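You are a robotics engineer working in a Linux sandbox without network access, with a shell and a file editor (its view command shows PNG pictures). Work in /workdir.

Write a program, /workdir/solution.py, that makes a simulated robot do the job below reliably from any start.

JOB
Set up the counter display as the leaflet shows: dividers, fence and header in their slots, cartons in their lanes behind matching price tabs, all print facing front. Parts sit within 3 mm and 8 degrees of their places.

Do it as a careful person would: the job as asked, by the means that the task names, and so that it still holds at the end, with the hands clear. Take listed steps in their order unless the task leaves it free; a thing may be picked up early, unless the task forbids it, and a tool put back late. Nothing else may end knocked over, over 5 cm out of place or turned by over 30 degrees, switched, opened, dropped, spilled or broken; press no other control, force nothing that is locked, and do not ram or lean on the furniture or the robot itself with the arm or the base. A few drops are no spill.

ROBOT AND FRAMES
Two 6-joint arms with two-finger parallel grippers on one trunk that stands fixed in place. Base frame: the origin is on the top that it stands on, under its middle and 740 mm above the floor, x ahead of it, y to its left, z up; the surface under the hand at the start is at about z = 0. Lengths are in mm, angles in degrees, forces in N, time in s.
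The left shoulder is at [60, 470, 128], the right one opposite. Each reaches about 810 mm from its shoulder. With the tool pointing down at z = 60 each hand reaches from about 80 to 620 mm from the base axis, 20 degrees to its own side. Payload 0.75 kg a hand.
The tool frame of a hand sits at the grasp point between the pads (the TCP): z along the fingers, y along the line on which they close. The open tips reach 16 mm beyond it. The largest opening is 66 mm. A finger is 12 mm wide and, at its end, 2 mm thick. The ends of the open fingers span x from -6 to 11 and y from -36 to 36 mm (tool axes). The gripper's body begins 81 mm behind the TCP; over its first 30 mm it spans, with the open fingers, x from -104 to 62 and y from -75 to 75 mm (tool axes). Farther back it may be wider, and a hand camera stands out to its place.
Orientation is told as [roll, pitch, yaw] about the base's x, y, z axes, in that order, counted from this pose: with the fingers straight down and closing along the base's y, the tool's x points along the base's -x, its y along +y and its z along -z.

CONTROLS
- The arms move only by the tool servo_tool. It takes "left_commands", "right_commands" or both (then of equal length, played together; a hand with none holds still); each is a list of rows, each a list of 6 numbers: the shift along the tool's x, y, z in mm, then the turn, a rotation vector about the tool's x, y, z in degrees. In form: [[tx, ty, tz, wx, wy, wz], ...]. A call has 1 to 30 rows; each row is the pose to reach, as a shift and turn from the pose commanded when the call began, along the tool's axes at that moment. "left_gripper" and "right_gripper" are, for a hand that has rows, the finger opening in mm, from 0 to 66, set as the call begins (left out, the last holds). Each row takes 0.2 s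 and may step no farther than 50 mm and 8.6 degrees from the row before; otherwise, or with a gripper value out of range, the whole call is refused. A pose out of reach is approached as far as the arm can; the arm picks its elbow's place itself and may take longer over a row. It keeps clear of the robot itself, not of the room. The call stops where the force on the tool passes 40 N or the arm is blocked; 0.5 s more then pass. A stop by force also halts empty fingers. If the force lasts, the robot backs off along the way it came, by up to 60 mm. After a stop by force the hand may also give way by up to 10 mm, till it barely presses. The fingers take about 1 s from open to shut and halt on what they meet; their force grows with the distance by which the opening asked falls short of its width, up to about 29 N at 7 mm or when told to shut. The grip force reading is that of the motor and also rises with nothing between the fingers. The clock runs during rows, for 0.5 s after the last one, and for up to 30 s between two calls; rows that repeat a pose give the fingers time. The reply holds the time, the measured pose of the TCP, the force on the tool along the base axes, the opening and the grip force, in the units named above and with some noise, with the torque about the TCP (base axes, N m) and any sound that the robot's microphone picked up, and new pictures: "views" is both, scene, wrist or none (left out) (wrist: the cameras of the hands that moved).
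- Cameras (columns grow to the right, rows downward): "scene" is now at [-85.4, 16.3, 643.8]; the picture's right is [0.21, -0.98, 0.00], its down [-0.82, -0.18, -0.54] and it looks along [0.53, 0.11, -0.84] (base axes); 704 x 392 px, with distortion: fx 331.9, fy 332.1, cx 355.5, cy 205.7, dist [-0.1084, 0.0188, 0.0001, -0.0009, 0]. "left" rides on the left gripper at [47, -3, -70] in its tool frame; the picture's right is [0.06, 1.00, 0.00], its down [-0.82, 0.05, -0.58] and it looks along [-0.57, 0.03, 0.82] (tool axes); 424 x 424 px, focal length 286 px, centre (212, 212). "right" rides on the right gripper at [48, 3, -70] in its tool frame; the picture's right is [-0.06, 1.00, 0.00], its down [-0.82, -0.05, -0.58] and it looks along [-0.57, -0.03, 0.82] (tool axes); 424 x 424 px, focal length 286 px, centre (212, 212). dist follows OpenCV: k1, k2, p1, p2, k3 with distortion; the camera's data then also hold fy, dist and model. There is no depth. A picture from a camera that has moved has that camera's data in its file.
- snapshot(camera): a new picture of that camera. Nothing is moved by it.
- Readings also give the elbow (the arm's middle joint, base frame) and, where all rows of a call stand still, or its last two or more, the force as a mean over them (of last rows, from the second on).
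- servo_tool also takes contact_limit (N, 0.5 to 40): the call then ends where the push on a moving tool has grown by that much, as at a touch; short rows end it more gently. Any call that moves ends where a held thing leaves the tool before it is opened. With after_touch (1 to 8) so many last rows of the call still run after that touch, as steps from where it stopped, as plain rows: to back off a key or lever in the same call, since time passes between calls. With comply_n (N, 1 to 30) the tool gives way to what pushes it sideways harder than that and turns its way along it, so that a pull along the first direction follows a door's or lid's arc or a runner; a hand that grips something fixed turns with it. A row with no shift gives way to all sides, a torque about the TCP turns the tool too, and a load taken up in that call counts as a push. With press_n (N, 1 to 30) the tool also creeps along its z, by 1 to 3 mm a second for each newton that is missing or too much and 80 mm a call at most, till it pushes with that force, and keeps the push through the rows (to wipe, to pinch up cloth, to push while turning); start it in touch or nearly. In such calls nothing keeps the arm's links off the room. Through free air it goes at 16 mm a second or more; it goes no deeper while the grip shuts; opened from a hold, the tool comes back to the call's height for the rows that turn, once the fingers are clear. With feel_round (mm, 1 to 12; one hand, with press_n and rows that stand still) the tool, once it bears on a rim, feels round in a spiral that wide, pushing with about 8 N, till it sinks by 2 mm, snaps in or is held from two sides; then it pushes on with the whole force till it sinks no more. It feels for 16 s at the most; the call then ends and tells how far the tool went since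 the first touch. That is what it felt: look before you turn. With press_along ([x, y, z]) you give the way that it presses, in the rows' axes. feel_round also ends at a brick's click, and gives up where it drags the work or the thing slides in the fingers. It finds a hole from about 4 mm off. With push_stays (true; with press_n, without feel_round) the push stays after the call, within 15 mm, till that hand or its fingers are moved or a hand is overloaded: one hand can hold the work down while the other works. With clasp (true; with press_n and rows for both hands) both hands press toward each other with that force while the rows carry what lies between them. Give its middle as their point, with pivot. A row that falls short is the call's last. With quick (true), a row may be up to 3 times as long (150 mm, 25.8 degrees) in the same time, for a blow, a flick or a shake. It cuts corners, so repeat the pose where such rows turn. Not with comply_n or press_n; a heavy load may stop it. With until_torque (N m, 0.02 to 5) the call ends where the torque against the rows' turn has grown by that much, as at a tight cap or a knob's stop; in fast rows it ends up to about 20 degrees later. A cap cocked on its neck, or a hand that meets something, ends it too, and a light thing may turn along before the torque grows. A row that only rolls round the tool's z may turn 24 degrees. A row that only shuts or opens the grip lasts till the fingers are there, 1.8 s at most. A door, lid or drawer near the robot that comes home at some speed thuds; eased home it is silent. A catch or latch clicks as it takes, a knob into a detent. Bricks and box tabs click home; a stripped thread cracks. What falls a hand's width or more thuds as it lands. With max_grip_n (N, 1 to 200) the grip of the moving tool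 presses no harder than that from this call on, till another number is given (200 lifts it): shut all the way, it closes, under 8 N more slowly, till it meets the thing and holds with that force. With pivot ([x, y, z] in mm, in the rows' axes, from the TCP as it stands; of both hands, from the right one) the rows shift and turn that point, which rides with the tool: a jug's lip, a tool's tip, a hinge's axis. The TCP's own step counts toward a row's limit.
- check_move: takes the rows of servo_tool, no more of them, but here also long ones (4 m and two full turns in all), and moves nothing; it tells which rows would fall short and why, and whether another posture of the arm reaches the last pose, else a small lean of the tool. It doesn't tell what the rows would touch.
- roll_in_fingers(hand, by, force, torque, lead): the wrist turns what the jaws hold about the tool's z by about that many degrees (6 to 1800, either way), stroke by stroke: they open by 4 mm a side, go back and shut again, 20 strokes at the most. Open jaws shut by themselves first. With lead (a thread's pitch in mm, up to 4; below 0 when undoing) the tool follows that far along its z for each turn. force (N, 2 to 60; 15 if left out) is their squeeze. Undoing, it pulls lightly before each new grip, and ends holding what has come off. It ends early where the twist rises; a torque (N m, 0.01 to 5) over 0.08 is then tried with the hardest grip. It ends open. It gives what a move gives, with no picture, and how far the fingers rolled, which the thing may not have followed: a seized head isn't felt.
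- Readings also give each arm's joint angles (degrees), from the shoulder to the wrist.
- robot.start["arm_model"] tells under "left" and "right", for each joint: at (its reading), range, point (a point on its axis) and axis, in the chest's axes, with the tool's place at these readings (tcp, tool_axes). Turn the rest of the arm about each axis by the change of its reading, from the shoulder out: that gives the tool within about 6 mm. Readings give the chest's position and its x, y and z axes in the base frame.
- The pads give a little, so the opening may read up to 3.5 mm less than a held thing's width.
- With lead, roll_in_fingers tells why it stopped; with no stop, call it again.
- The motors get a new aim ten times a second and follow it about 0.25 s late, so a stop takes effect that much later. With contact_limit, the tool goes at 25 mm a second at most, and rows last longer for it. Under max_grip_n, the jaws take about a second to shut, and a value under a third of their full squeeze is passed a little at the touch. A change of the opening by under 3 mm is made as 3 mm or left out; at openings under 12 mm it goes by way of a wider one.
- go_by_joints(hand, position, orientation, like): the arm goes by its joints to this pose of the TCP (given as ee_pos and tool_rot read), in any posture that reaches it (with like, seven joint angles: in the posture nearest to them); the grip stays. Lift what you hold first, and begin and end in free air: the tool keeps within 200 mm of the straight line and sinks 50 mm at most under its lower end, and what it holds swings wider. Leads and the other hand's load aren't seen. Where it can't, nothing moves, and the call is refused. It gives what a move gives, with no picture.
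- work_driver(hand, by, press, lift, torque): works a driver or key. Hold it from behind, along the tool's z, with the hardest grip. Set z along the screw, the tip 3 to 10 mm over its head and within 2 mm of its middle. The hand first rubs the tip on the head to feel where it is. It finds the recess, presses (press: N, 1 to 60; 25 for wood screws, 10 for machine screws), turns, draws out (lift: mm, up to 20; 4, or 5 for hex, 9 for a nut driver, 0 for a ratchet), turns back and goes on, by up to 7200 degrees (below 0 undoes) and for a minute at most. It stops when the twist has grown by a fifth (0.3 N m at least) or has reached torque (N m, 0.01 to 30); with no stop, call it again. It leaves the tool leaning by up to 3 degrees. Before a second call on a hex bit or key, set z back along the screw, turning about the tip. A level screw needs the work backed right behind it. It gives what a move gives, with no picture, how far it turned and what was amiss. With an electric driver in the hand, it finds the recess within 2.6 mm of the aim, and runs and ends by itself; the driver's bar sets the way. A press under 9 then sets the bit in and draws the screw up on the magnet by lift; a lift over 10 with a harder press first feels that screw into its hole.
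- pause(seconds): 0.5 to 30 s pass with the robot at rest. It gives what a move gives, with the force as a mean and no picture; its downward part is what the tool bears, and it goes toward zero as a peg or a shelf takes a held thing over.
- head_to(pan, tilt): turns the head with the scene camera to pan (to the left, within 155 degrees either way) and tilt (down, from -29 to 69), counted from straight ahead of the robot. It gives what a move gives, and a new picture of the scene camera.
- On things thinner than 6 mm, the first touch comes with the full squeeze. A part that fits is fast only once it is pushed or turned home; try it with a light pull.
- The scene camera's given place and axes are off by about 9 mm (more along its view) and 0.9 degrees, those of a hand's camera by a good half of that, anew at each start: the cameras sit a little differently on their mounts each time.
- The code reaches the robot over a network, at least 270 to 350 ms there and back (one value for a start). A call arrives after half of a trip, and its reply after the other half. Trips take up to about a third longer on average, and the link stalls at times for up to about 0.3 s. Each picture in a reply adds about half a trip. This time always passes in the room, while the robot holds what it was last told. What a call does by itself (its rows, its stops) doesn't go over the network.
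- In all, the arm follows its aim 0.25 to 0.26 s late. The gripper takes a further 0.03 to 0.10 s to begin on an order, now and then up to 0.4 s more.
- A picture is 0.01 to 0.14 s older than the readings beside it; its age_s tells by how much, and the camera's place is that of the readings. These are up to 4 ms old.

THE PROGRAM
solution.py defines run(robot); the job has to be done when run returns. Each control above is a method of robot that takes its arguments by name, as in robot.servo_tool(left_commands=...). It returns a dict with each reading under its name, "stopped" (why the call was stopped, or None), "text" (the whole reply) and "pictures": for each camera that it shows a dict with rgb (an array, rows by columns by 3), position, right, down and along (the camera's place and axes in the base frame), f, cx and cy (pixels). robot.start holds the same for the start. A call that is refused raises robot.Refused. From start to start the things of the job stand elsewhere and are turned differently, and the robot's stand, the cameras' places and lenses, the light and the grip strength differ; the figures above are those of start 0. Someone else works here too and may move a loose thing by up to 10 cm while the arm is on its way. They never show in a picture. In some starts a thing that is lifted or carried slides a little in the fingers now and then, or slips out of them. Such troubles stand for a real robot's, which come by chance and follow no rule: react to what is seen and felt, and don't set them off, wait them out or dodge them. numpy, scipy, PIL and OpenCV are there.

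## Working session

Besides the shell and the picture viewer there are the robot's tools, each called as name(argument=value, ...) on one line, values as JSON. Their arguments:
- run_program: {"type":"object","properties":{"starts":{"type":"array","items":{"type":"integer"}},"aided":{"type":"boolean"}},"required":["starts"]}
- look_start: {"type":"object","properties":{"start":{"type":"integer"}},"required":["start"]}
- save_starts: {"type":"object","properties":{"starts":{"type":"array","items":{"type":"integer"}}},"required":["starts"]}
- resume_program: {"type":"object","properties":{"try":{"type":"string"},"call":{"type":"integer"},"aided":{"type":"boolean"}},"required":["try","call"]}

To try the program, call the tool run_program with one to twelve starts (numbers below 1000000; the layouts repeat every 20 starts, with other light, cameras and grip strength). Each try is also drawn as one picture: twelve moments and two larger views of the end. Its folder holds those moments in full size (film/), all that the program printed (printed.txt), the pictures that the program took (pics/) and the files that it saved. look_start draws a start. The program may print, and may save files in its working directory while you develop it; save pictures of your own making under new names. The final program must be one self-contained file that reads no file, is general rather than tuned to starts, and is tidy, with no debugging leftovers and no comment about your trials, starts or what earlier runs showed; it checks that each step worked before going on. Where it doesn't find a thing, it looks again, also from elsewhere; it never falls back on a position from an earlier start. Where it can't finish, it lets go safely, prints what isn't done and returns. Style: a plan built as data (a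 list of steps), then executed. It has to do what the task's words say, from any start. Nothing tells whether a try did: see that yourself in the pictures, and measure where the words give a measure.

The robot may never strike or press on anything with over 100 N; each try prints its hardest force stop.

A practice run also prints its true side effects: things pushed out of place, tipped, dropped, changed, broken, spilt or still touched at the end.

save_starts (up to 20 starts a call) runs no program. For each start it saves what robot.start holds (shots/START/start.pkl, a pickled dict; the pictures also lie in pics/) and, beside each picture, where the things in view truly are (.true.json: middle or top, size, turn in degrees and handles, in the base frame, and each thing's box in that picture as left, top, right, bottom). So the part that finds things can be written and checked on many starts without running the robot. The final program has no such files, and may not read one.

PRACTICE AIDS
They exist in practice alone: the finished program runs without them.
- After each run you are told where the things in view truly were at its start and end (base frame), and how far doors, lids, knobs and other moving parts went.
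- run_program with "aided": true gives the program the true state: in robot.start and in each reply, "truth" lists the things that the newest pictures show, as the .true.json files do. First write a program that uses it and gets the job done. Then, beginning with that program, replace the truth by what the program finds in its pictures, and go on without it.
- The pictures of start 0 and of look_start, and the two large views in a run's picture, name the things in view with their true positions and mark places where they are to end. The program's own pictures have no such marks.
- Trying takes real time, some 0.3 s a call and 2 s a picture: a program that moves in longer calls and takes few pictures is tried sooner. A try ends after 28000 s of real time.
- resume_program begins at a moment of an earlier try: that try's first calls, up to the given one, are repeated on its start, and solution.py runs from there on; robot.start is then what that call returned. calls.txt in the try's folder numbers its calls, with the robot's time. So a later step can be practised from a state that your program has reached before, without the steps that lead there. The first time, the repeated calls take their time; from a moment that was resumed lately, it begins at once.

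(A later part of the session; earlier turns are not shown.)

```bash
cd /workdir; cat src/a_job.py src/b_shapes.py
```

```text
"""Sets up the counter display that the leaflet shows, with two arms.

Everything in the room is modelled as boxes. The head camera finds the tray and the loose parts; each arm then
learns its own errors from pictures of the tray. A part is looked at closely before it is gripped, measured again
in the hand over its place while the other hand's camera watches, eased in by feel, and checked when it stands free.

Lengths are in mm and angles in degrees. A pose is a 4 x 4 matrix, in the base frame unless said otherwise.
"""
import itertools
from collections import Counter, namedtuple
from contextlib import suppress
from functools import cached_property, lru_cache, partial

import cv2
import numpy as np
from numpy.linalg import inv, norm
from scipy import ndimage
from scipy.spatial.transform import Rotation

# ------------------------------------------------------------------------------------------------------- the job

# A part's own frame is in its middle; its print faces -x and z is up. Bite is how far down the fingers take it.
Kind = namedtuple('Kind', 'name size colour bite')
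DIVIDER = Kind('divider', (3, 143, 36), 'white', 22)
FENCE = Kind('fence', (3, 196, 36), 'red', 18)
HEADER = Kind('header', (3, 196, 140), 'yellow', 27)
ORANGE_TAB = Kind('orange tab', (3, 38, 32), 'orange', 16)
TEAL_TAB = Kind('teal tab', (3, 38, 32), 'teal', 16)
PURPLE_TAB = Kind('purple tab', (3, 38, 32), 'purple', 16)
PEGS = Kind('peg carton', (39, 54, 58), 'orange', 17)
STRAWS = Kind('straw carton', (59, 39, 95), 'teal', 24)
LIGHTS = Kind('tea light carton', (39, 54, 58), 'purple', 17)

# A step puts one part at x, y and yaw in the tray's frame. Its gates are the rims that the part has to pass on
# the way down: the rim's height over the tray's floor, and how far along x the part keeps off its place there.
Step = namedtuple('Step', 'kind x y yaw gates')
COMB, FENCE_POST, HEADER_POST, CLIP, LANE, ROW = 13.7, 20.0, 40.0, 12.7, 36.0, 58.0
# The cartons at the ends of a lane go in first and close to its ends, which leaves the last one the most room.
ROW_OF_THREE = ((41.2, ((LANE, -6),)), (-41.2, ((LANE, 6),)), (0.5, ((ROW, -0.3), (LANE, -0.3))))
PLAN = [
    *[Step(DIVIDER, 0, y, 90, ((COMB, 0),)) for y in (82.5, 22.5, -22.5, -82.5)],
    Step(FENCE, -81.25, 0, 0, ((FENCE_POST, 0),)),
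    Step(PURPLE_TAB, -103.3, -52.5, 0, ((CLIP, 0),)),
    Step(TEAL_TAB, -103.3, 0, 0, ((CLIP, 0),)),
    Step(ORANGE_TAB, -103.3, 52.5, 0, ((CLIP, 0),)),
    *[Step(LIGHTS, x, -52.5, 0, gates) for x, gates in ROW_OF_THREE],
    *[Step(PEGS, x, 52.5, 0, gates) for x, gates in ROW_OF_THREE],
    Step(STRAWS, 31.2, 0, 0, ((ROW, -6), (LANE, -6))),
    Step(STRAWS, -29.8, 0, 0, ((STRAWS.size[2], -7), (LANE, -5), (COMB, 1.5))),
    Step(HEADER, 82.3, 0, 0, ((HEADER_POST, 0),)),
]
SPARE_SLOT = PLAN[0]._replace(y=52.5)  # where a divider can wait for the other arm


class Setback(Exception):
    """Something did not go as planned; the step is tried again from a fresh look."""


class Slip(Setback):
    """A part has left the fingers."""

    def __init__(self, part):
        super().__init__(f'the {part.kind.name} slipped out of the fingers')
        self.part = part


# --------------------------------------------------------------------------------------------------------- poses

def shift(x, y, z):
    T = np.eye(4)
    T[:3, 3] = x, y, z
    return T


def turn(axis, angle):
    """Turn about the axis 'x', 'y' or 'z'."""
    i, j = {'x': (1, 2), 'y': (2, 0), 'z': (0, 1)}[axis]
    T = np.eye(4)
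    T[i, i] = T[j, j] = np.cos(np.radians(angle))
    T[j, i] = np.sin(np.radians(angle))
    T[i, j] = -T[j, i]
    return T


def motion(numbers):
    """The pose for a shift and a rotation vector, or the poses for rows of them."""
    numbers = np.asarray(numbers, float)
    T = np.tile(np.eye(4), numbers.shape[:-1] + (1, 1))
    T[..., :3, 3] = numbers[..., :3]
    T[..., :3, :3] = Rotation.from_rotvec(numbers[..., 3:], degrees=True).as_matrix()
    return T


def six(T):
    """Shift and rotation vector of a pose."""
    return np.r_[T[:3, 3], Rotation.from_matrix(T[:3, :3]).as_rotvec(degrees=True)]


def apply(T, points):
    return points @ T[:3, :3].T + T[:3, 3]


def apart(A, B):
    """Distance and angle between two poses."""
    d = six(inv(A) @ B)
    return norm(d[:3]), norm(d[3:])


def up(T, height):
    return shift(0, 0, height) @ T


def turn_of(T):
    """A pose without its shift."""
    return shift(*-T[:3, 3]) @ T


QUARTER_TURNS = motion(np.c_[np.zeros((24, 3)), Rotation.create_group('O').as_rotvec(degrees=True)]).round()


def levelling(T):
    """The quarter turn of a pose's own frame that brings its z nearest to upright."""
    return max(QUARTER_TURNS, key=lambda turned: ((T @ turned)[2, 2], turned.trace()))


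def grid(*ranges):
    """All combinations of values; each range is (reach to either side, step), or 0 for none."""
    axes = [np.arange(-(r[0] // r[1]), r[0] // r[1] + 1) * r[1] if r else [0] for r in ranges]
    return np.stack(np.meshgrid(*axes, indexing='ij'), -1).reshape(-1, len(ranges))


# -------------------------------------------------------------------------------------------------------- shapes

COLOURS = {  # of faces that look up, where white is 200
    'table': (148, 141, 133), 'mat': (62, 72, 91), 'wood': (170, 138, 98), 'white': (200, 200, 200),
    'grey': (95, 98, 104), 'black': (48, 48, 48), 'red': (195, 72, 68), 'yellow': (235, 195, 52),
    'green': (55, 115, 78), 'orange': (228, 130, 70), 'purple': (122, 92, 163), 'teal': (60, 138, 143),
}
MAT, FLOOR = 12.0, 17.6  # heights of the mat on the board and of the tray's floor


class Body:
    """Boxes (x0, x1, y0, y1, z0, z1, colour) at a pose."""

    def __init__(self, boxes, pose):
        self.pose = pose
        spans = np.array([box[:6] for box in boxes], float).reshape(-1, 3, 2)
        self.low, self.high = spans.min(2), spans.max(2)
        self.colours = np.array([COLOURS[box[6]] for box in boxes], float)

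    @cached_property
    def rims(self):
        """Points along the boxes' edges: place, step along, the two faces' normals, box, way to a corner, length."""
        rows = []
        for box, (low, high) in enumerate(zip(self.low, self.high)):
            for a, su, sv in itertools.product(range(3), (-1, 1), (-1, 1)):
                u, v, length = (a + 1) % 3, (a + 2) % 3, high[a] - low[a]
                n = int(np.clip(length, 1, 300))
                along = (np.arange(n) + 0.5) * length / n
                row = np.zeros((n, 15))
                row[:, [u, v]] = (high if su > 0 else low)[u], (high if sv > 0 else low)[v]
                row[:, [3 + a, 6 + u, 9 + v, 12, 14]] = length / n, su, sv, box, length
                row[:, a], row[:, 13] = low[a] + along, np.minimum(along, along[::-1])
                rows.append(row)
        return np.vstack(rows)

    @cached_property
    def shell(self):
        """Points all over the boxes' faces, closer on small boxes."""
        points = []
        for low, high in zip(self.low, self.high):
            counts = np.ceil((high - low) / np.clip(np.median(high - low) / 3, 5, 16)).astype(int) + 1
            cells = np.indices(counts).reshape(3, -1).T / (counts - 1)
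            points.append(low + cells[((cells == 0) | (cells == 1)).any(1)] * (high - low))
        return np.vstack(points)

    def distance(self, points, limit):
        """How near the points come, up to a limit."""
        points = apply(inv(self.pose), points)
        near = ((points > self.low.min(0) - limit) & (points < self.high.max(0) + limit)).all(1)
        if not near.any():
            return limit
        beyond = np.maximum(self.low - points[near, None], points[near, None] - self.high)
        return min(limit, (norm(beyond.clip(0), axis=2) + beyond.max(2).clip(None, 0)).min())

    def cast(self, origin, rays):
        """For each ray: the depth at which it meets the body, the box, and the z of that face's normal."""
        origin, rays = apply(inv(self.pose), origin), rays @ self.pose[:3, :3]
        slopes = (1 / np.where(np.abs(rays) < 1e-9, 1e-9, rays)).astype(np.float32).T[:, :, None]
        a, b = (slopes * (side - origin).astype(np.float32).T[:, None] for side in (self.low, self.high))
        enter = np.minimum(a, b)
        depth = enter.max(0)
        depth[(depth > np.maximum(a, b).min(0)) | (depth < 0)] = np.inf
        ray, box = np.arange(len(rays)), depth.argmin(1)
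        axis = enter[:, ray, box].argmax(0)
        grazing = np.abs(rays[ray, axis]) < 0.08 * norm(rays, axis=1)  # such a face mirrors what lies behind it
        return np.where(grazing, np.inf, depth[ray, box]), box, -np.sign(rays[ray, axis]) * self.pose[2, axis]


class Part(Body):
    """One of the things to be placed."""

    def __init__(self, kind, pose):
        x, y, z = self.half = np.array(kind.size) / 2
        boxes = [(-x, x, -y, y, -z, z, kind.colour)]
        if kind is HEADER:
            boxes.append((-x - 0.05, -x, -y, y, z - 42, z, 'green'))
        super().__init__(boxes, pose)
        self.kind = kind
        self.thin = x < 3
        self.corners = self.half * list(itertools.product((-1, 1), repeat=3))
        self.rack = None
        self.prints = None  # a carton's top, once it was seen from close by
        self.faced = kind in (DIVIDER, FENCE)  # whether it is known which side is the front
        self.doubted = False  # whether it may have toppled
        self.marks = CARTON_MARKS if not self.thin else {DIVIDER: (), FENCE: (), HEADER: HEADER_MARKS}.get(kind, TAB_MARKS)

    def height(self):
        """From its lowest corner up to its middle."""
        return np.abs(self.pose[2, :3]) @ self.half


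# What is printed on a part, as boxes in parts of its half size, and how much of each box the print covers.
# A carton has a band, a name and a label on the front, a bar code on the back and a name on the top.
CARTON_MARKS = ((-1, -1, -1, 1, 0.68, 1, 1.0), (-1, -1, -0.4, 0.4, -0.15, 0.55, 0.4),
                (-1, -1, -0.75, 0.75, -0.65, -0.25, 1.0), (1, 1, -0.78, 0.78, -0.8, -0.25, 1.0),
                (-0.65, 0.65, -0.4, 0.4, 1, 1, 0.4))
TAB_MARKS = ((-1, -1, -0.8, 0.8, -0.06, 0.56, 0.6),)
HEADER_MARKS = ((-1, -1, -1, 1, 0.4, 1, 1.0),)
FACE = np.c_[np.ones(13 * 13), grid((0.9, 0.148), (0.9, 0.148))]  # spots all over the back, in the same measure


def tray_boxes():
    boxes = [(-112.3, 91.9, -107.9, 107.9, -3, 0, 'white')]
    slots = (np.arange(12) - 5.5) * 15
    for side in (-1, 1):
        boxes.append((side * 72.3, side * 75.2, -92, 92, 0, COMB, 'grey'))
        boxes += [(side * 61.25, side * 72.3, a, b, 0, COMB, 'grey')
                  for a, b in zip([-92, *slots + 1.87], [*slots - 1.87, 92])]
    posts = [(-81.25, 0, 98.8, FENCE_POST), (82.3, 0, 98.8, HEADER_POST)]
    posts += [(-103.3, y, 19.65, CLIP) for y in (-52.5, 0, 52.5)]
    for (x, y, end, height), side in itertools.product(posts, (-1, 1)):
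        boxes.append((x - 4.7, x + 4.7, y + side * end, y + side * (end + 3.7), 0, height, 'grey'))
        boxes += [(x + jaw * 2, x + jaw * 4.7, y + side * (end - 5.85), y + side * end, 0, height, 'grey')
                  for jaw in (-1, 1)]
    return boxes


def rack_boxes(part):
    """The wooden blocks between which a thin part stands at first, in its own frame."""
    end, foot = part.half[1] - 2, -part.half[2]
    return [(jaw * 2, jaw * 7.5, side * max(end - 24, 0), side * end, foot, foot + 10, 'wood')
            for jaw in (-1, 1) for side in (-1, 1)]


def hand_boxes(gap):
    """A hand in its tool frame."""
    finger = [(-4, 10, 3, 6, 16), (-10, 12, 7, -8, 6), (-18, 14, 14, -30, -8), (-30, 22, 28, -81, -30)]
    boxes = [(x0, x1, side * gap / 2, side * (gap / 2 + thick), z0, z1, 'black')
             for x0, x1, thick, z0, z1 in finger for side in (-1, 1)]
    return boxes + [(-45, 62, -75, 75, -111, -81, 'black'), (-130, 30, -30, 30, -150, -90, 'black'),
                    (-45, 45, -45, 45, -235, -150, 'black'), (30, 64, -20, 20, -81, -60, 'black')]


# In the tray's frame: the board, the table, and the room kept free for the leaflet that leans behind the board.
BOARD = (-144.4, 173.2, -388.7, 386.4)
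BOARD_BOXES = [(*BOARD, MAT - FLOOR - 1, MAT - FLOOR, 'mat'), (*BOARD, -FLOOR, MAT - FLOOR - 1, 'wood')]
TABLE_BOXES = [(-900, 900, -1200, 1200, -60, -FLOOR, 'table')]
LEAFLET_BOXES = [(BOARD[1] + 20 + 0.55 * z, 600, -260, 340, z - FLOOR, z + 50 - FLOOR, 'table')
                 for z in range(0, 300, 50)]
```

```bash
cd /workdir; cat src/c_vision.py src/d_find.py
```

```text
# -------------------------------------------------------------------------------------------------------- seeing

# Samples along edges as a camera should see them: their places in the room and in the picture, the direction
# across the edge, and the change of the colour's logarithm in that direction (a unit vector, and its size).
Edges = namedtuple('Edges', 'points pixels across change contrast')
GRAINS = (1.5, 0.8, 0.4)  # mm between the samples of a print, from coarse to fine
DARK = 14  # added to a brightness before its logarithm is taken
Fit = namedtuple('Fit', 'share count information')  # share of the samples that met an edge, and how many did


class View:
    """A picture and the pose of its camera (x right, y down, z along the view)."""

    def __init__(self, picture, pose):
        self.pose = pose
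        self.focal = np.array([picture['f'], picture.get('fy', picture['f'])])
        self.centre = np.array([picture['cx'], picture['cy']]) - 0.5
        rgb = np.asarray(picture['rgb'])
        self.free = np.zeros(rgb.shape[:2], np.uint8)  # pixels that show the room
        self.free[3:-3, 3:-3] = 1
        if 'dist' in picture:
            lens = np.array([[self.focal[0], 0, self.centre[0]], [0, self.focal[1], self.centre[1]], [0, 0, 1]])
            rgb = cv2.undistort(rgb, lens, np.array(picture['dist'], float))
        self.image = cv2.GaussianBlur(rgb.astype(np.float32), (0, 0), 0.6)

    @lru_cache(maxsize=8)
    def softened(self, grain):
        """The picture's brightness, blurred to suit samples that lie grain mm apart close to the camera."""
        return cv2.GaussianBlur(self.image.sum(2).astype(float), (0, 0), 2 * grain)

    def project(self, points):
        local = apply(inv(self.pose), points)
        return local[..., :2] / np.maximum(local[..., 2:], 1e-3) * self.focal + self.centre, local[..., 2]

    def rays(self, pixels):
        return np.c_[(pixels - self.centre) / self.focal, np.ones(len(pixels))] @ self.pose[:3, :3].T

    def at_height(self, pixel, z):
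        ray = self.rays(np.array([pixel], float))[0]
        return self.pose[:3, 3] + ray * (z - self.pose[2, 3]) / min(ray[2], -1e-3)

    def read(self, image, pixels):
        """An image's values at the nearest pixels."""
        columns = (pixels[..., 0] + 0.5).clip(0, image.shape[1] - 1).astype(int)
        return image[(pixels[..., 1] + 0.5).clip(0, image.shape[0] - 1).astype(int), columns]

    def cast(self, bodies, pixels):
        """What should show at these pixels: depth, body, box, colour, and how far the face looks up."""
        rays, n = self.rays(pixels), len(pixels)
        depth, owner, boxes, facing = np.full(n, np.inf), np.full(n, -1), np.zeros(n, int), np.ones(n)
        colour = np.tile(np.array(COLOURS['table'], float), (n, 1))
        for index, body in enumerate(bodies):
            far, box, normal = body.cast(self.pose[:3, 3], rays)
            hit = far < depth
            depth[hit], owner[hit], boxes[hit], facing[hit] = far[hit], index, box[hit], normal[hit].clip(0)
            colour[hit] = body.colours[box[hit]]
        return depth, owner, boxes, colour, facing

    def shown(self, bodies, body, points):
        """Which of some points in a body's frame should be seen among all the bodies, and at which pixels."""
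        pixels = self.project(apply(body.pose, points))[0]
        seen = (self.read(self.free, pixels) > 0) & (self.cast(bodies, pixels)[1] == bodies.index(body))
        return seen, pixels[seen]

    def edges(self, bodies, wanted, spacing=5.0):
        """The edges of the wanted bodies that should be seen among all the bodies."""
        rows = []
        for body in wanted:
            rims = body.rims
            toward = apply(inv(body.pose), self.pose[:3, 3]) - rims[:, :3]
            rims = rims[((rims[:, 6:9] * toward).sum(1) > 0) | ((rims[:, 9:12] * toward).sum(1) > 0)]
            points = apply(body.pose, rims[:, :3])
            pixels, depth = self.project(points)
            along = self.project(points + rims[:, 3:6] @ body.pose[:3, :3].T)[0] - pixels
            length = norm(along, axis=1) + 1e-9
            keep = (depth > 15) & (self.read(self.free, pixels) > 0)
            keep &= rims[:, 13] * length > 1.2 * norm(rims[:, 3:6], axis=1)
            dense = np.where(rims[:, 14] < 0.3 * rims[:, 14].max(initial=0), 2, 1)  # short edges count double
            keep &= np.diff(np.floor(np.cumsum(length * keep * dense) / spacing), prepend=0) > 0
            rows.append(np.c_[points, pixels, along[:, 1] / length, -along[:, 0] / length, depth,
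                              np.full(len(rims), bodies.index(body)), rims[:, 12]][keep])
        rows = np.vstack(rows)
        n, pixels, across = len(rows), rows[:, 3:5], rows[:, 5:7]
        seen = self.cast(bodies, np.vstack([pixels, pixels - 1.3 * across, pixels + 1.3 * across]))
        depth, owner, box, colour, facing = (values.reshape(3, n, *values.shape[1:]) for values in seen)
        own = (owner == rows[:, 8]) & (box == rows[:, 9])
        shade = np.where(colour[..., 2] > 180, 0.75, 0.56)  # of a side face against a top face
        before, after = np.log(colour * (shade + (1 - shade) * facing)[..., None] + DARK)[1:]
        size = norm(after - before, axis=1)
        # Between faces of one colour, only the rim of a top face can be relied on.
        sure = (colour[1] != colour[2]).any(1) | np.where(facing[1] > facing[2], own[1], own[2])
        keep = (depth[0] > rows[:, 7] - 0.4) & (own[1] | own[2]) & sure & (size > 0.3)
        return Edges(rows[keep, :3], pixels[keep], across[keep], (after - before)[keep] / size[keep, None], size[keep])

    def steps(self, edges, reach):
        """For each sample, the four likeliest colour steps within reach across it: offsets and merits."""
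        if not len(edges.points):
            return np.zeros((0, 4)), np.zeros((0, 4))
        offsets = np.arange(-reach - 2, reach + 2.1, 0.5)
        line = edges.pixels[:, None] + offsets[:, None] * edges.across[:, None]
        along = edges.across[:, None, ::-1] * [1.2, -1.2]
        profile = sum(cv2.remap(self.image, (line + k * along).astype(np.float32), None, cv2.INTER_CUBIC,
                                borderMode=cv2.BORDER_REPLICATE) for k in (-1, 0, 1)).clip(0) / 3
        rise = ((profile[:, 2:] - profile[:, :-2]) * edges.change[:, None]).sum(2)
        a, b, c = rise[:, 1:-3], rise[:, 2:-2], rise[:, 3:-1]
        peak = (b > a) & (b >= c) & (b > 2.5) & (self.read(self.free, line[:, 3:-3]) > 0)
        where = offsets[3:-3] + 0.25 * (a - c) / np.minimum(a - 2 * b + c, -1e-6)
        jump = np.log((profile[:, 6:] + DARK) / (profile[:, :-6] + DARK))
        size = (jump * edges.change[:, None]).sum(2)
        likeness = size / (norm(jump, axis=2) + 1e-6)
        merit = peak * (1.8 * size / edges.contrast[:, None]).clip(0, 1) * likeness.clip(0, 1) ** 2
        tint = (edges.change - edges.change.mean(1, keepdims=True)) * edges.contrast[:, None]  # shadows have none
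        merit *= ((2.5 * (jump * tint[:, None]).sum(2) + 0.03) / ((tint ** 2).sum(1, keepdims=True) + 0.03)).clip(0, 1)
        best = np.argsort(-merit, axis=1)[:, :4]
        return np.take_along_axis(where * peak, best, 1), np.take_along_axis(merit, best, 1)

    def slopes(self, edges, frame):
        """Pixels by which each sample moves across its edge, per mm and degree of the edges in a frame's axes."""
        local, across = apply(inv(self.pose), edges.points), edges.across * self.focal
        pull = np.c_[across, -(across * local[:, :2]).sum(1) / local[:, 2]] / local[:, 2:]
        pull = pull @ self.pose[:3, :3].T @ frame[:3, :3]
        return np.c_[pull, np.radians(np.cross(apply(inv(frame), edges.points), pull))]

    def scores(self, edges, moves, blur):
        """How well the edges suit the picture after each of many moves."""
        soft = cv2.GaussianBlur(np.log(self.image + DARK), (0, 0), blur)
        gradient = np.dstack([np.gradient(soft, axis=1), np.gradient(soft, axis=0)]) * self.free[..., None] * 3.4 * blur
        weights = np.c_[edges.change * edges.across[:, :1], edges.change * edges.across[:, 1:]]
        weights = (weights / edges.contrast[:, None]).astype(np.float32)
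        cameras = (inv(self.pose) @ moves)[:, :3].astype(np.float32)
        total = np.zeros(len(moves))
        for i in range(0, len(weights), 1 + len(weights) // 250):
            local = cameras @ np.append(edges.points[i], 1).astype(np.float32)
            pixels = local[:, :2] / np.maximum(local[:, 2:], 1) * self.focal + self.centre
            total += (self.read(gradient, pixels) @ weights[i]).clip(-0.3, 1)
        return total


def align(views, edges_in, move, frame, sigma, reaches=(8, 4, 2, 2), done=np.eye(4)):
    """Brings edges onto the pictures. move(D) moves them by D; sigma is how far off they may be, in frame's axes."""
    prior = np.diag(1 / np.array(sigma, float) ** 2)
    for reach in reaches:
        edges = [edges_in(view) for view in views]
        slopes = np.vstack([view.slopes(e, frame) for view, e in zip(views, edges)])
        where, merit = map(np.vstack, zip(*[view.steps(e, reach) for view, e in zip(views, edges)]))
        so_far, step = six(inv(frame) @ done @ frame), np.zeros(6)
        for width in np.geomspace(0.6 * reach, max(0.6, 0.2 * reach), 6):
            votes = merit * np.exp(-0.5 * ((where - (slopes @ step)[:, None]) / width) ** 2)
            total = votes.sum(1)
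            weight = total / (total + 0.15) * merit.max(1) / max(width, 1) ** 2
            information = (slopes.T * weight) @ slopes
            pull = slopes.T @ (weight * (votes * where).sum(1) / (total + 1e-9))
            step = np.linalg.solve(information + prior, pull - prior @ so_far)
        change = frame @ motion(step) @ inv(frame)
        move(change)
        done = change @ done
    count = int((total > 0.25).sum())
    return Fit(count / max(len(total), 1), count, information)


def search(views, edges_in, frame, ranges, blur=2.2, rating=None):
    """The move, out of a grid in frame's axes, after which the edges suit the views best; a rating weights them."""
    moves = frame @ motion(grid(*ranges)) @ inv(frame)
    scores = sum(view.scores(edges_in(view), moves, blur) for view in views)
    return moves[(scores * rating(moves) if rating else scores).argmax()]


def fit_camera(view, bodies, wanted, frame, sigma, ranges=None):
    """Corrects a view's pose by the wanted bodies; with ranges, after a search in the camera's own axes."""
    def edges_in(seen):
        return seen.edges(bodies, wanted)

    def move(change):
        view.pose = inv(change) @ view.pose

    jump = search([view], edges_in, view.pose, ranges) if ranges else np.eye(4)
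    move(jump)
    return align([view], edges_in, move, frame, sigma, (10, 5, 3, 2) if ranges else (5, 3, 2), jump)


def fit_body(body, views, bodies, frame, sigma, ranges=None, rating=None):
    """Corrects a body's pose by its edges in the views; with ranges, after a search in frame's axes."""
    def edges_in(view):
        return view.edges(bodies, [body], 3.5)

    def move(change):
        body.pose = change @ body.pose

    jump = search(views, edges_in, frame, ranges, rating=rating) if ranges else np.eye(4)
    move(jump)
    return align(views, edges_in, move, frame, sigma, (6, 4, 2, 2), jump)


def top_print(view, part, pose, grain):
    """The print on a part's top as a view shows it for a pose of the part: details of about grain mm, normalised."""
    xs, ys = (np.arange(2 - half, half - 2, grain) for half in part.half[:2])
    points = np.dstack([*np.meshgrid(xs, ys), np.full((len(ys), len(xs)), part.half[2])])
    pixels = view.project(apply(pose, points))[0]
    image = ndimage.map_coordinates(view.softened(grain), pixels.T[::-1], order=1, mode='nearest')
    detail = (image - cv2.GaussianBlur(image, (0, 0), 3)) * np.outer(np.hanning(len(xs)), np.hanning(len(ys))) ** 0.5
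    return detail.ravel() / (norm(detail) + 1e-6)


def learn_print(part, view):
    part.prints = {grain: top_print(view, part, part.pose, grain) for grain in GRAINS}


def fit_print(part, view, frame, sigma, ranges):
    """Corrects a part's pose by the print on its top, as it was seen before; the share is how alike they are."""
    def moved(step):
        return frame @ motion(step) @ inv(frame) @ part.pose

    def misfit(step, grain):
        return top_print(view, part, moved(step), grain) - part.prints[grain]

    steps, prior = grid(*ranges), np.diag((0.03 / np.array(sigma, float)) ** 2)
    step = steps[np.argmin([norm(misfit(step, GRAINS[0])) for step in steps])].astype(float)
    for grain in np.repeat(GRAINS, 4):
        slopes = 5 * np.array([misfit(step + nudge, grain) - misfit(step - nudge, grain) for nudge in np.eye(6) / 10])
        step -= np.linalg.solve(slopes @ slopes.T + prior, slopes @ misfit(step, grain) + prior @ step)
    likeness = 1 - norm(misfit(step, GRAINS[-1])) ** 2
    part.pose = moved(step)
    return Fit(likeness, len(part.prints[GRAINS[0]]), None)


def camera_pose(picture):
    """A picture's camera pose as the robot tells it."""
    T = shift(*picture['position'])
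    T[:3, :3] = Rotation.from_matrix(np.array([picture['right'], picture['down'], picture['along']]).T).as_matrix()
    return T


# Hue, its tolerance, and the least saturation, in the plane of log(red / green) and log(blue / green).
HUES = {'red': (-5, 20, 0.4), 'orange': (-45, 20, 0.38), 'yellow': (-83, 14, 0.4), 'green': (-142, 22, 0.2),
        'teal': (181, 18, 0.14), 'purple': (58, 26, 0.17)}


def colour_masks(view, white):
    """For each colour the pixels that show it, given how white looks to this camera."""
    image = view.image * 212 / white + 8
    chroma = np.log(image[..., 0] / image[..., 1]) + 1j * np.log(image[..., 2] / image[..., 1])
    masks = {name: (np.abs(np.angle(chroma * np.exp(-1j * np.radians(hue)), deg=True)) < spread)
             & (np.abs(chroma) > least) for name, (hue, spread, least) in HUES.items()}
    masks['white'] = (np.abs(chroma) < 0.17) & (image[..., 1] > 118)
    masks['black'] = (np.abs(chroma) < 0.17) & (image[..., 1] < 75)
    return {name: mask & (view.free > 0) for name, mask in masks.items()}


def filled(mask):
    return ndimage.binary_fill_holes(ndimage.binary_closing(mask, iterations=2))


def outline(view, points, grow=0):
    """The pixels within the hull of some points."""
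    mask = np.zeros(view.free.shape, np.uint8)
    pixels, depth = view.project(points)
    if (depth > 5).any():
        hull = cv2.convexHull((pixels[depth > 5].clip(-3000, 3000) * 16).astype(np.int32))
        cv2.fillConvexPoly(mask, hull, 1, shift=4)
    return cv2.dilate(mask, np.ones((2 * grow + 1, 2 * grow + 1), np.uint8)) > 0


def hide(view, bodies, grow):
    """Takes what lies behind some bodies out of a view's free pixels."""
    for body in bodies:
        for low, high in zip(body.low, body.high):
            corners = low + np.indices((3, 3, 3)).reshape(3, -1).T / 2 * (high - low)
            view.free[outline(view, apply(body.pose, corners), grow)] = 0


def absence(view, masks, bodies, part):
    """The share of a part's pixels that show the bare mat or table instead."""
    inside = cv2.erode(outline(view, apply(part.pose, part.corners)).astype(np.uint8), np.ones((5, 5), np.uint8))
    pixels = np.argwhere(inside)[:, ::-1].astype(float)
    pixels = pixels[::1 + len(pixels) // 400]
    pixels = pixels[view.read(view.free, pixels) > 0]
    if len(pixels) < 25:
        return 0
    pixels = pixels[view.cast(bodies, pixels)[1] == bodies.index(part)]
    bare = ~filled(masks[part.kind.colour]) & ~np.any([masks[name] for name in (*HUES, 'black')], 0)
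    return view.read(bare, pixels).sum() / max(len(pixels), 25)


def silhouette_match(view, evidence, box, corners):
    """Slides the outline of the corners about a box of the evidence; gives the best score and the outline's shift."""
    pixels = view.project(corners)[0]
    margin = 2 + int(3 * view.focal[0] / view.project(corners.mean(0))[1])
    origin = np.floor(pixels.min(0)).astype(int) - margin
    size = np.ceil(pixels.max(0)).astype(int) + margin - origin + 1
    if size.max() > 900:
        return -1, (0, 0)
    inside = np.zeros(size[::-1], np.uint8)
    cv2.fillConvexPoly(inside, cv2.convexHull(((pixels - origin) * 16).astype(np.int32)), 255, cv2.LINE_AA, 4)
    inside = inside.astype(np.float32) / 255
    ring = cv2.dilate(inside, np.ones((2 * margin + 1, 2 * margin + 1), np.uint8)) - inside
    slack = np.maximum(np.array(box[2:]) - size, 0) // 2 + size // 4 + 3
    corner = origin - slack
    patch = cv2.warpAffine(evidence, np.float32([[1, 0, -corner[0]], [0, 1, -corner[1]]]), tuple(size + 2 * slack))
    score = cv2.matchTemplate(patch, inside, cv2.TM_CCORR) - cv2.matchTemplate(patch.clip(0), ring, cv2.TM_CCORR)
    _, best, _, at = cv2.minMaxLoc(score)
    return best / inside.sum(), np.array(at) - slack


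def find_parts(view, masks, kind, known, ground, most):
    """Parts of a kind that a view shows and the known parts don't explain, the surest first.

    They are taken to stand upright; ground(point) is the height under a point, or None outside the work area.
    """
    own = masks[kind.colour] | (masks['green'] & (kind is HEADER))
    if kind is not DIVIDER:
        own = filled(own)
    evidence = np.where(own, 1, -1).astype(np.float32)
    evidence[~own & (np.any([masks[name] for name in (*HUES, 'black')], 0) | (view.free == 0))] = 0
    for body in known:
        evidence[outline(view, apply(body.pose, body.shell), 2)] = 0
    probe, found = Part(kind, np.eye(4)), []
    yaws = np.arange(-90, 90, 3 if max(kind.size) > 100 else 10)
    while len(found) < most:
        _, _, boxes, middles = cv2.connectedComponentsWithStats((evidence > 0).astype(np.uint8))
        best = (0.3 if max(kind.size) > 50 else 0.15, None)
        for box, middle in zip(boxes[1:], middles[1:]):
            scale = view.focal[0] / view.project(view.at_height(middle, MAT))[1]
            if not 0.02 < box[4] / scale ** 2 / np.prod(sorted(kind.size)[1:]) < 12:
                continue
            under = ground(view.at_height(middle, MAT + probe.half[2]))
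            for yaw in yaws if under is not None else []:
                probe.pose, z = turn('z', yaw), under + probe.half[2]
                centre = view.at_height(box[:2] + box[2:4] / 2, z)
                corners = apply(probe.pose, probe.corners) + centre
                if probe.thin:  # its foot is hidden in a rack
                    corners[:, 2] = corners[:, 2].clip(under + 7)
                score, slid = silhouette_match(view, evidence, box[:4], corners)
                if score > best[0]:
                    best = score, shift(*view.at_height(box[:2] + box[2:4] / 2 + slid, z)) @ probe.pose
        if best[1] is None:
            break
        found.append(Part(kind, best[1]))
        evidence[outline(view, apply(best[1], probe.corners), 3)] = 0
    return found


def print_side(view, masks, bodies, part):
    """1 if the view shows the part's print where its pose has it, -1 if the part is the other way round, else 0."""
    x, y, z = part.half
    side = np.sign(apply(inv(part.pose), view.pose[:3, 3])[0])
    mark, depths = ('green', (6, 30)) if part.kind is HEADER else ('white', (7, 17)) if part.thin else ('green', (3, 12))
    points = [(side * x, across, z - depth) for across in np.linspace(-0.8, 0.8, 25) * y
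              for depth in np.linspace(*depths, 8)]
    pixels = view.shown(bodies, part, np.array(points))[1]
    if len(pixels) < 50:
        return 0
    marked, plain = (view.read(masks[name], pixels).mean() for name in (mark, part.kind.colour))
    return -side if marked > 0.12 else side if marked < 0.03 and plain > 0.7 else 0


def fit_fallen(part, looks, others):
    """Finds how a part lies, from its colour in several views with their masks; gives the share it explains."""
    rows = []
    for view, masks in looks:
        middle, depth = view.project(part.pose[:3, 3])
        reach = max(110, norm(part.half) + 50)
        pixels = middle + grid((reach, reach / 27.4), (reach, reach / 27.4)) * view.focal / depth
        pixels = pixels[view.read(view.free, pixels) > 0]
        far, _, _, behind, _ = view.cast(others, pixels)
        coloured = view.read(filled(masks[part.kind.colour] | masks['green']), pixels)
        plain = view.read(filled(masks[part.kind.colour]), pixels)
        telling = (behind != part.colours[0]).any(1)
        if part.kind is DIVIDER:  # the table and all print look white as well
            telling = np.any([(behind == COLOURS[name]).all(1) for name in ('mat', 'wood', 'grey')], 0)
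        votes = np.where(coloured, plain & telling, -1)
        rows.append(np.c_[np.tile(view.pose[:3, 3], (len(pixels), 1)), view.rays(pixels), far, votes][votes != 0])
    rows = np.vstack(rows).astype(np.float32)
    half, chance = part.half.astype(np.float32)[:, None], np.random.default_rng(0)

    def scores(poses, rows):
        back = inv(poses)[:, :3].astype(np.float32)
        origins, rays = back[:, :, :3] @ rows[:, :3].T + back[:, :, 3:], back[:, :, :3] @ rows[:, 3:6].T + 1e-9
        middle, spread = -origins / rays, half / np.abs(rays)
        return ((middle - spread).max(1) < np.minimum((middle + spread).min(1), rows[:, 6])) @ rows[:, 7]

    places = motion(np.c_[grid((90, 15), (90, 15), (60, 15)), np.zeros((13 * 13 * 9, 3))]) @ part.pose
    pose = places[scores(places, rows[::7]).argmax()]
    sideways = np.cross(pose[:3, 3] - rows[:, :3], rows[:, 3:6])
    rows = rows[norm(sideways, axis=1) < (norm(part.half) + 20) * norm(rows[:, 3:6], axis=1)]
    poses = pose @ motion(np.c_[np.zeros((300, 3)), Rotation.random(300, random_state=0).as_rotvec(degrees=True)])
    for spread in np.geomspace(6, 0.5, 24):
        poses = poses[np.argsort(-scores(poses, rows))[:60]]
        poses = np.vstack([poses, poses[0] @ QUARTER_TURNS,
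                           poses.repeat(4, 0) @ motion(chance.normal(0, spread, (240, 6)) * (1, 1, 1, 2, 2, 2))])
    part.pose = poses[0]
    return scores(poses[:1], rows)[0] / max((rows[:, 7] > 0).sum(), 100)


def ink(part, spots):
    """How much of a part the print covers at spots, given in parts of its half size."""
    covers = (mark[6] * ((spots >= mark[0:6:2]) & (spots <= mark[1:6:2])).all(1) for mark in part.marks)
    return sum(covers, np.zeros(len(spots)))


def name_faces(part, looks, bodies):
    """Turns a part's own frame by quarter turns till its print lies where the views show it; else as it is to stand."""
    points, inked = [np.zeros((0, 3))], [[]]
    for (view, masks), side, axis in itertools.product(looks, (-1, 1), range(3)):
        spots = side * np.roll(FACE, axis, 1)
        toward = apply(inv(part.pose), view.pose[:3, 3]) - spots.mean(0) * part.half
        if side * toward[axis] > 0.25 * norm(toward):
            seen, pixels = view.shown(bodies, part, spots * part.half)
            plain, white, green = (view.read(masks[name], pixels) for name in (part.kind.colour, 'white', 'green'))
            lit = plain | white | green | (not part.thin)  # a thin part may stand in deep shadow
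            points.append(spots[seen][lit])
            inked.append(~plain[lit])
    alike = [turned for turned in QUARTER_TURNS if norm(part.half @ np.abs(turned[:3, :3]) - part.half) < 4]
    misfits = [norm(ink(part, np.vstack(points) @ turned[:3, :3]) - np.concatenate(inked))
               - 0.01 * (part.pose @ turned)[2, 2] - 0.0001 * (part.pose @ turned)[:2, 0].sum() for turned in alike]
    part.pose = part.pose @ alike[np.argmin(misfits)]


def plainness(view, masks, bodies, part, moves=np.eye(4)[None]):
    """After each of many moves: the share of a carton's bare top, or a thin part's bare face, that shows its colour."""
    spots = FACE[:, ::-1] @ levelling(part.pose)[:3, :3].T
    if part.thin:
        spots = FACE * (np.sign(apply(inv(part.pose), view.pose[:3, 3])[0]), 1, 1)
    points = spots[ink(part, spots) == 0] * part.half
    points = apply(part.pose, points[view.shown(bodies, part, points)[0]])
    pixels = view.project(np.einsum('mij,pj->mpi', moves[:, :3, :3], points) + moves[:, None, :3, 3])[0]
    return view.read(masks[part.kind.colour], pixels).sum(1) / view.read(view.free, pixels).sum(1).clip(10)


def finger_corners(gap, side):
    """Four corners of a finger's outline as its own camera sees it, in the tool frame."""
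    corners = np.array([(-16.4, 4.0, -25), (-1.56, -0.12, 15.6), (8.1, 0.1, 16), (11.5, 2.2, -2)])
    return (corners + (0, gap / 2, 0)) * (1, side, 1)


def hide_fingers(view, mount, gap):
    """Takes the hand's own fingers out of a view's free pixels."""
    hidden = np.zeros_like(view.free)
    for side in (-1, 1):
        a, b, c, d = view.project(apply(view.pose @ inv(mount), finger_corners(gap, side)))[0]
        inner, outer = (p + 900 * (q - p) / norm(q - p) for p, q in ((b, a), (c, d)))
        outer[1] = min(outer[1], c[1] + 80)  # the finger's root stands out beyond that line
        cv2.fillPoly(hidden, [np.array([inner, b, c, outer, (outer[0], inner[1])]).astype(np.int32)], 1)
    view.free[cv2.dilate(hidden, np.ones((11, 11), np.uint8)) > 0] = 0


def fit_mount(pictures, gap, mount):
    """The true pose of a hand's camera in the tool frame, from the fingers' outlines in its pictures."""
    views = [View(picture, mount) for picture in pictures]
    brightest = np.max([picture['rgb'] for picture in pictures], 0)  # only the fingers are dark in all of them
    steady = View({**pictures[0], 'rgb': brightest.clip(0.4 * np.percentile(brightest, 90))}, mount)

    def edges_in(view):
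        points, across = [], []
        for side in (-1, 1):
            corners = finger_corners(gap, side)
            for a, b, first, last, count in zip(corners, corners[1:], (0.35, 0.2, 0.1), (0.95, 0.8, 0.9), (30, 8, 20)):
                along = np.subtract(*view.project(np.array([b, a]))[0])
                points.append(np.linspace(a + first * (b - a), a + last * (b - a), count))
                across.append(np.tile(side * along[::-1] * [1, -1] / norm(along), (count, 1)))
        points = np.vstack(points)
        return Edges(points, view.project(points)[0], np.vstack(across), np.full((len(points), 3), 3 ** -0.5),
                     np.full(len(points), 0.8))

    def move(change):
        for view in views:
            view.pose = inv(change) @ view.pose

    jump = search([steady], edges_in, np.eye(4), ((18, 1), (15, 1), (18, 1.5), 0, 0, 0), 1.5)
    move(jump)
    align(views, edges_in, move, shift(*mount[:3, 3]), (5, 5, 5, 0.3, 0.3, 0.3), (6, 4, 2, 2), jump)
    return views[0].pose
```

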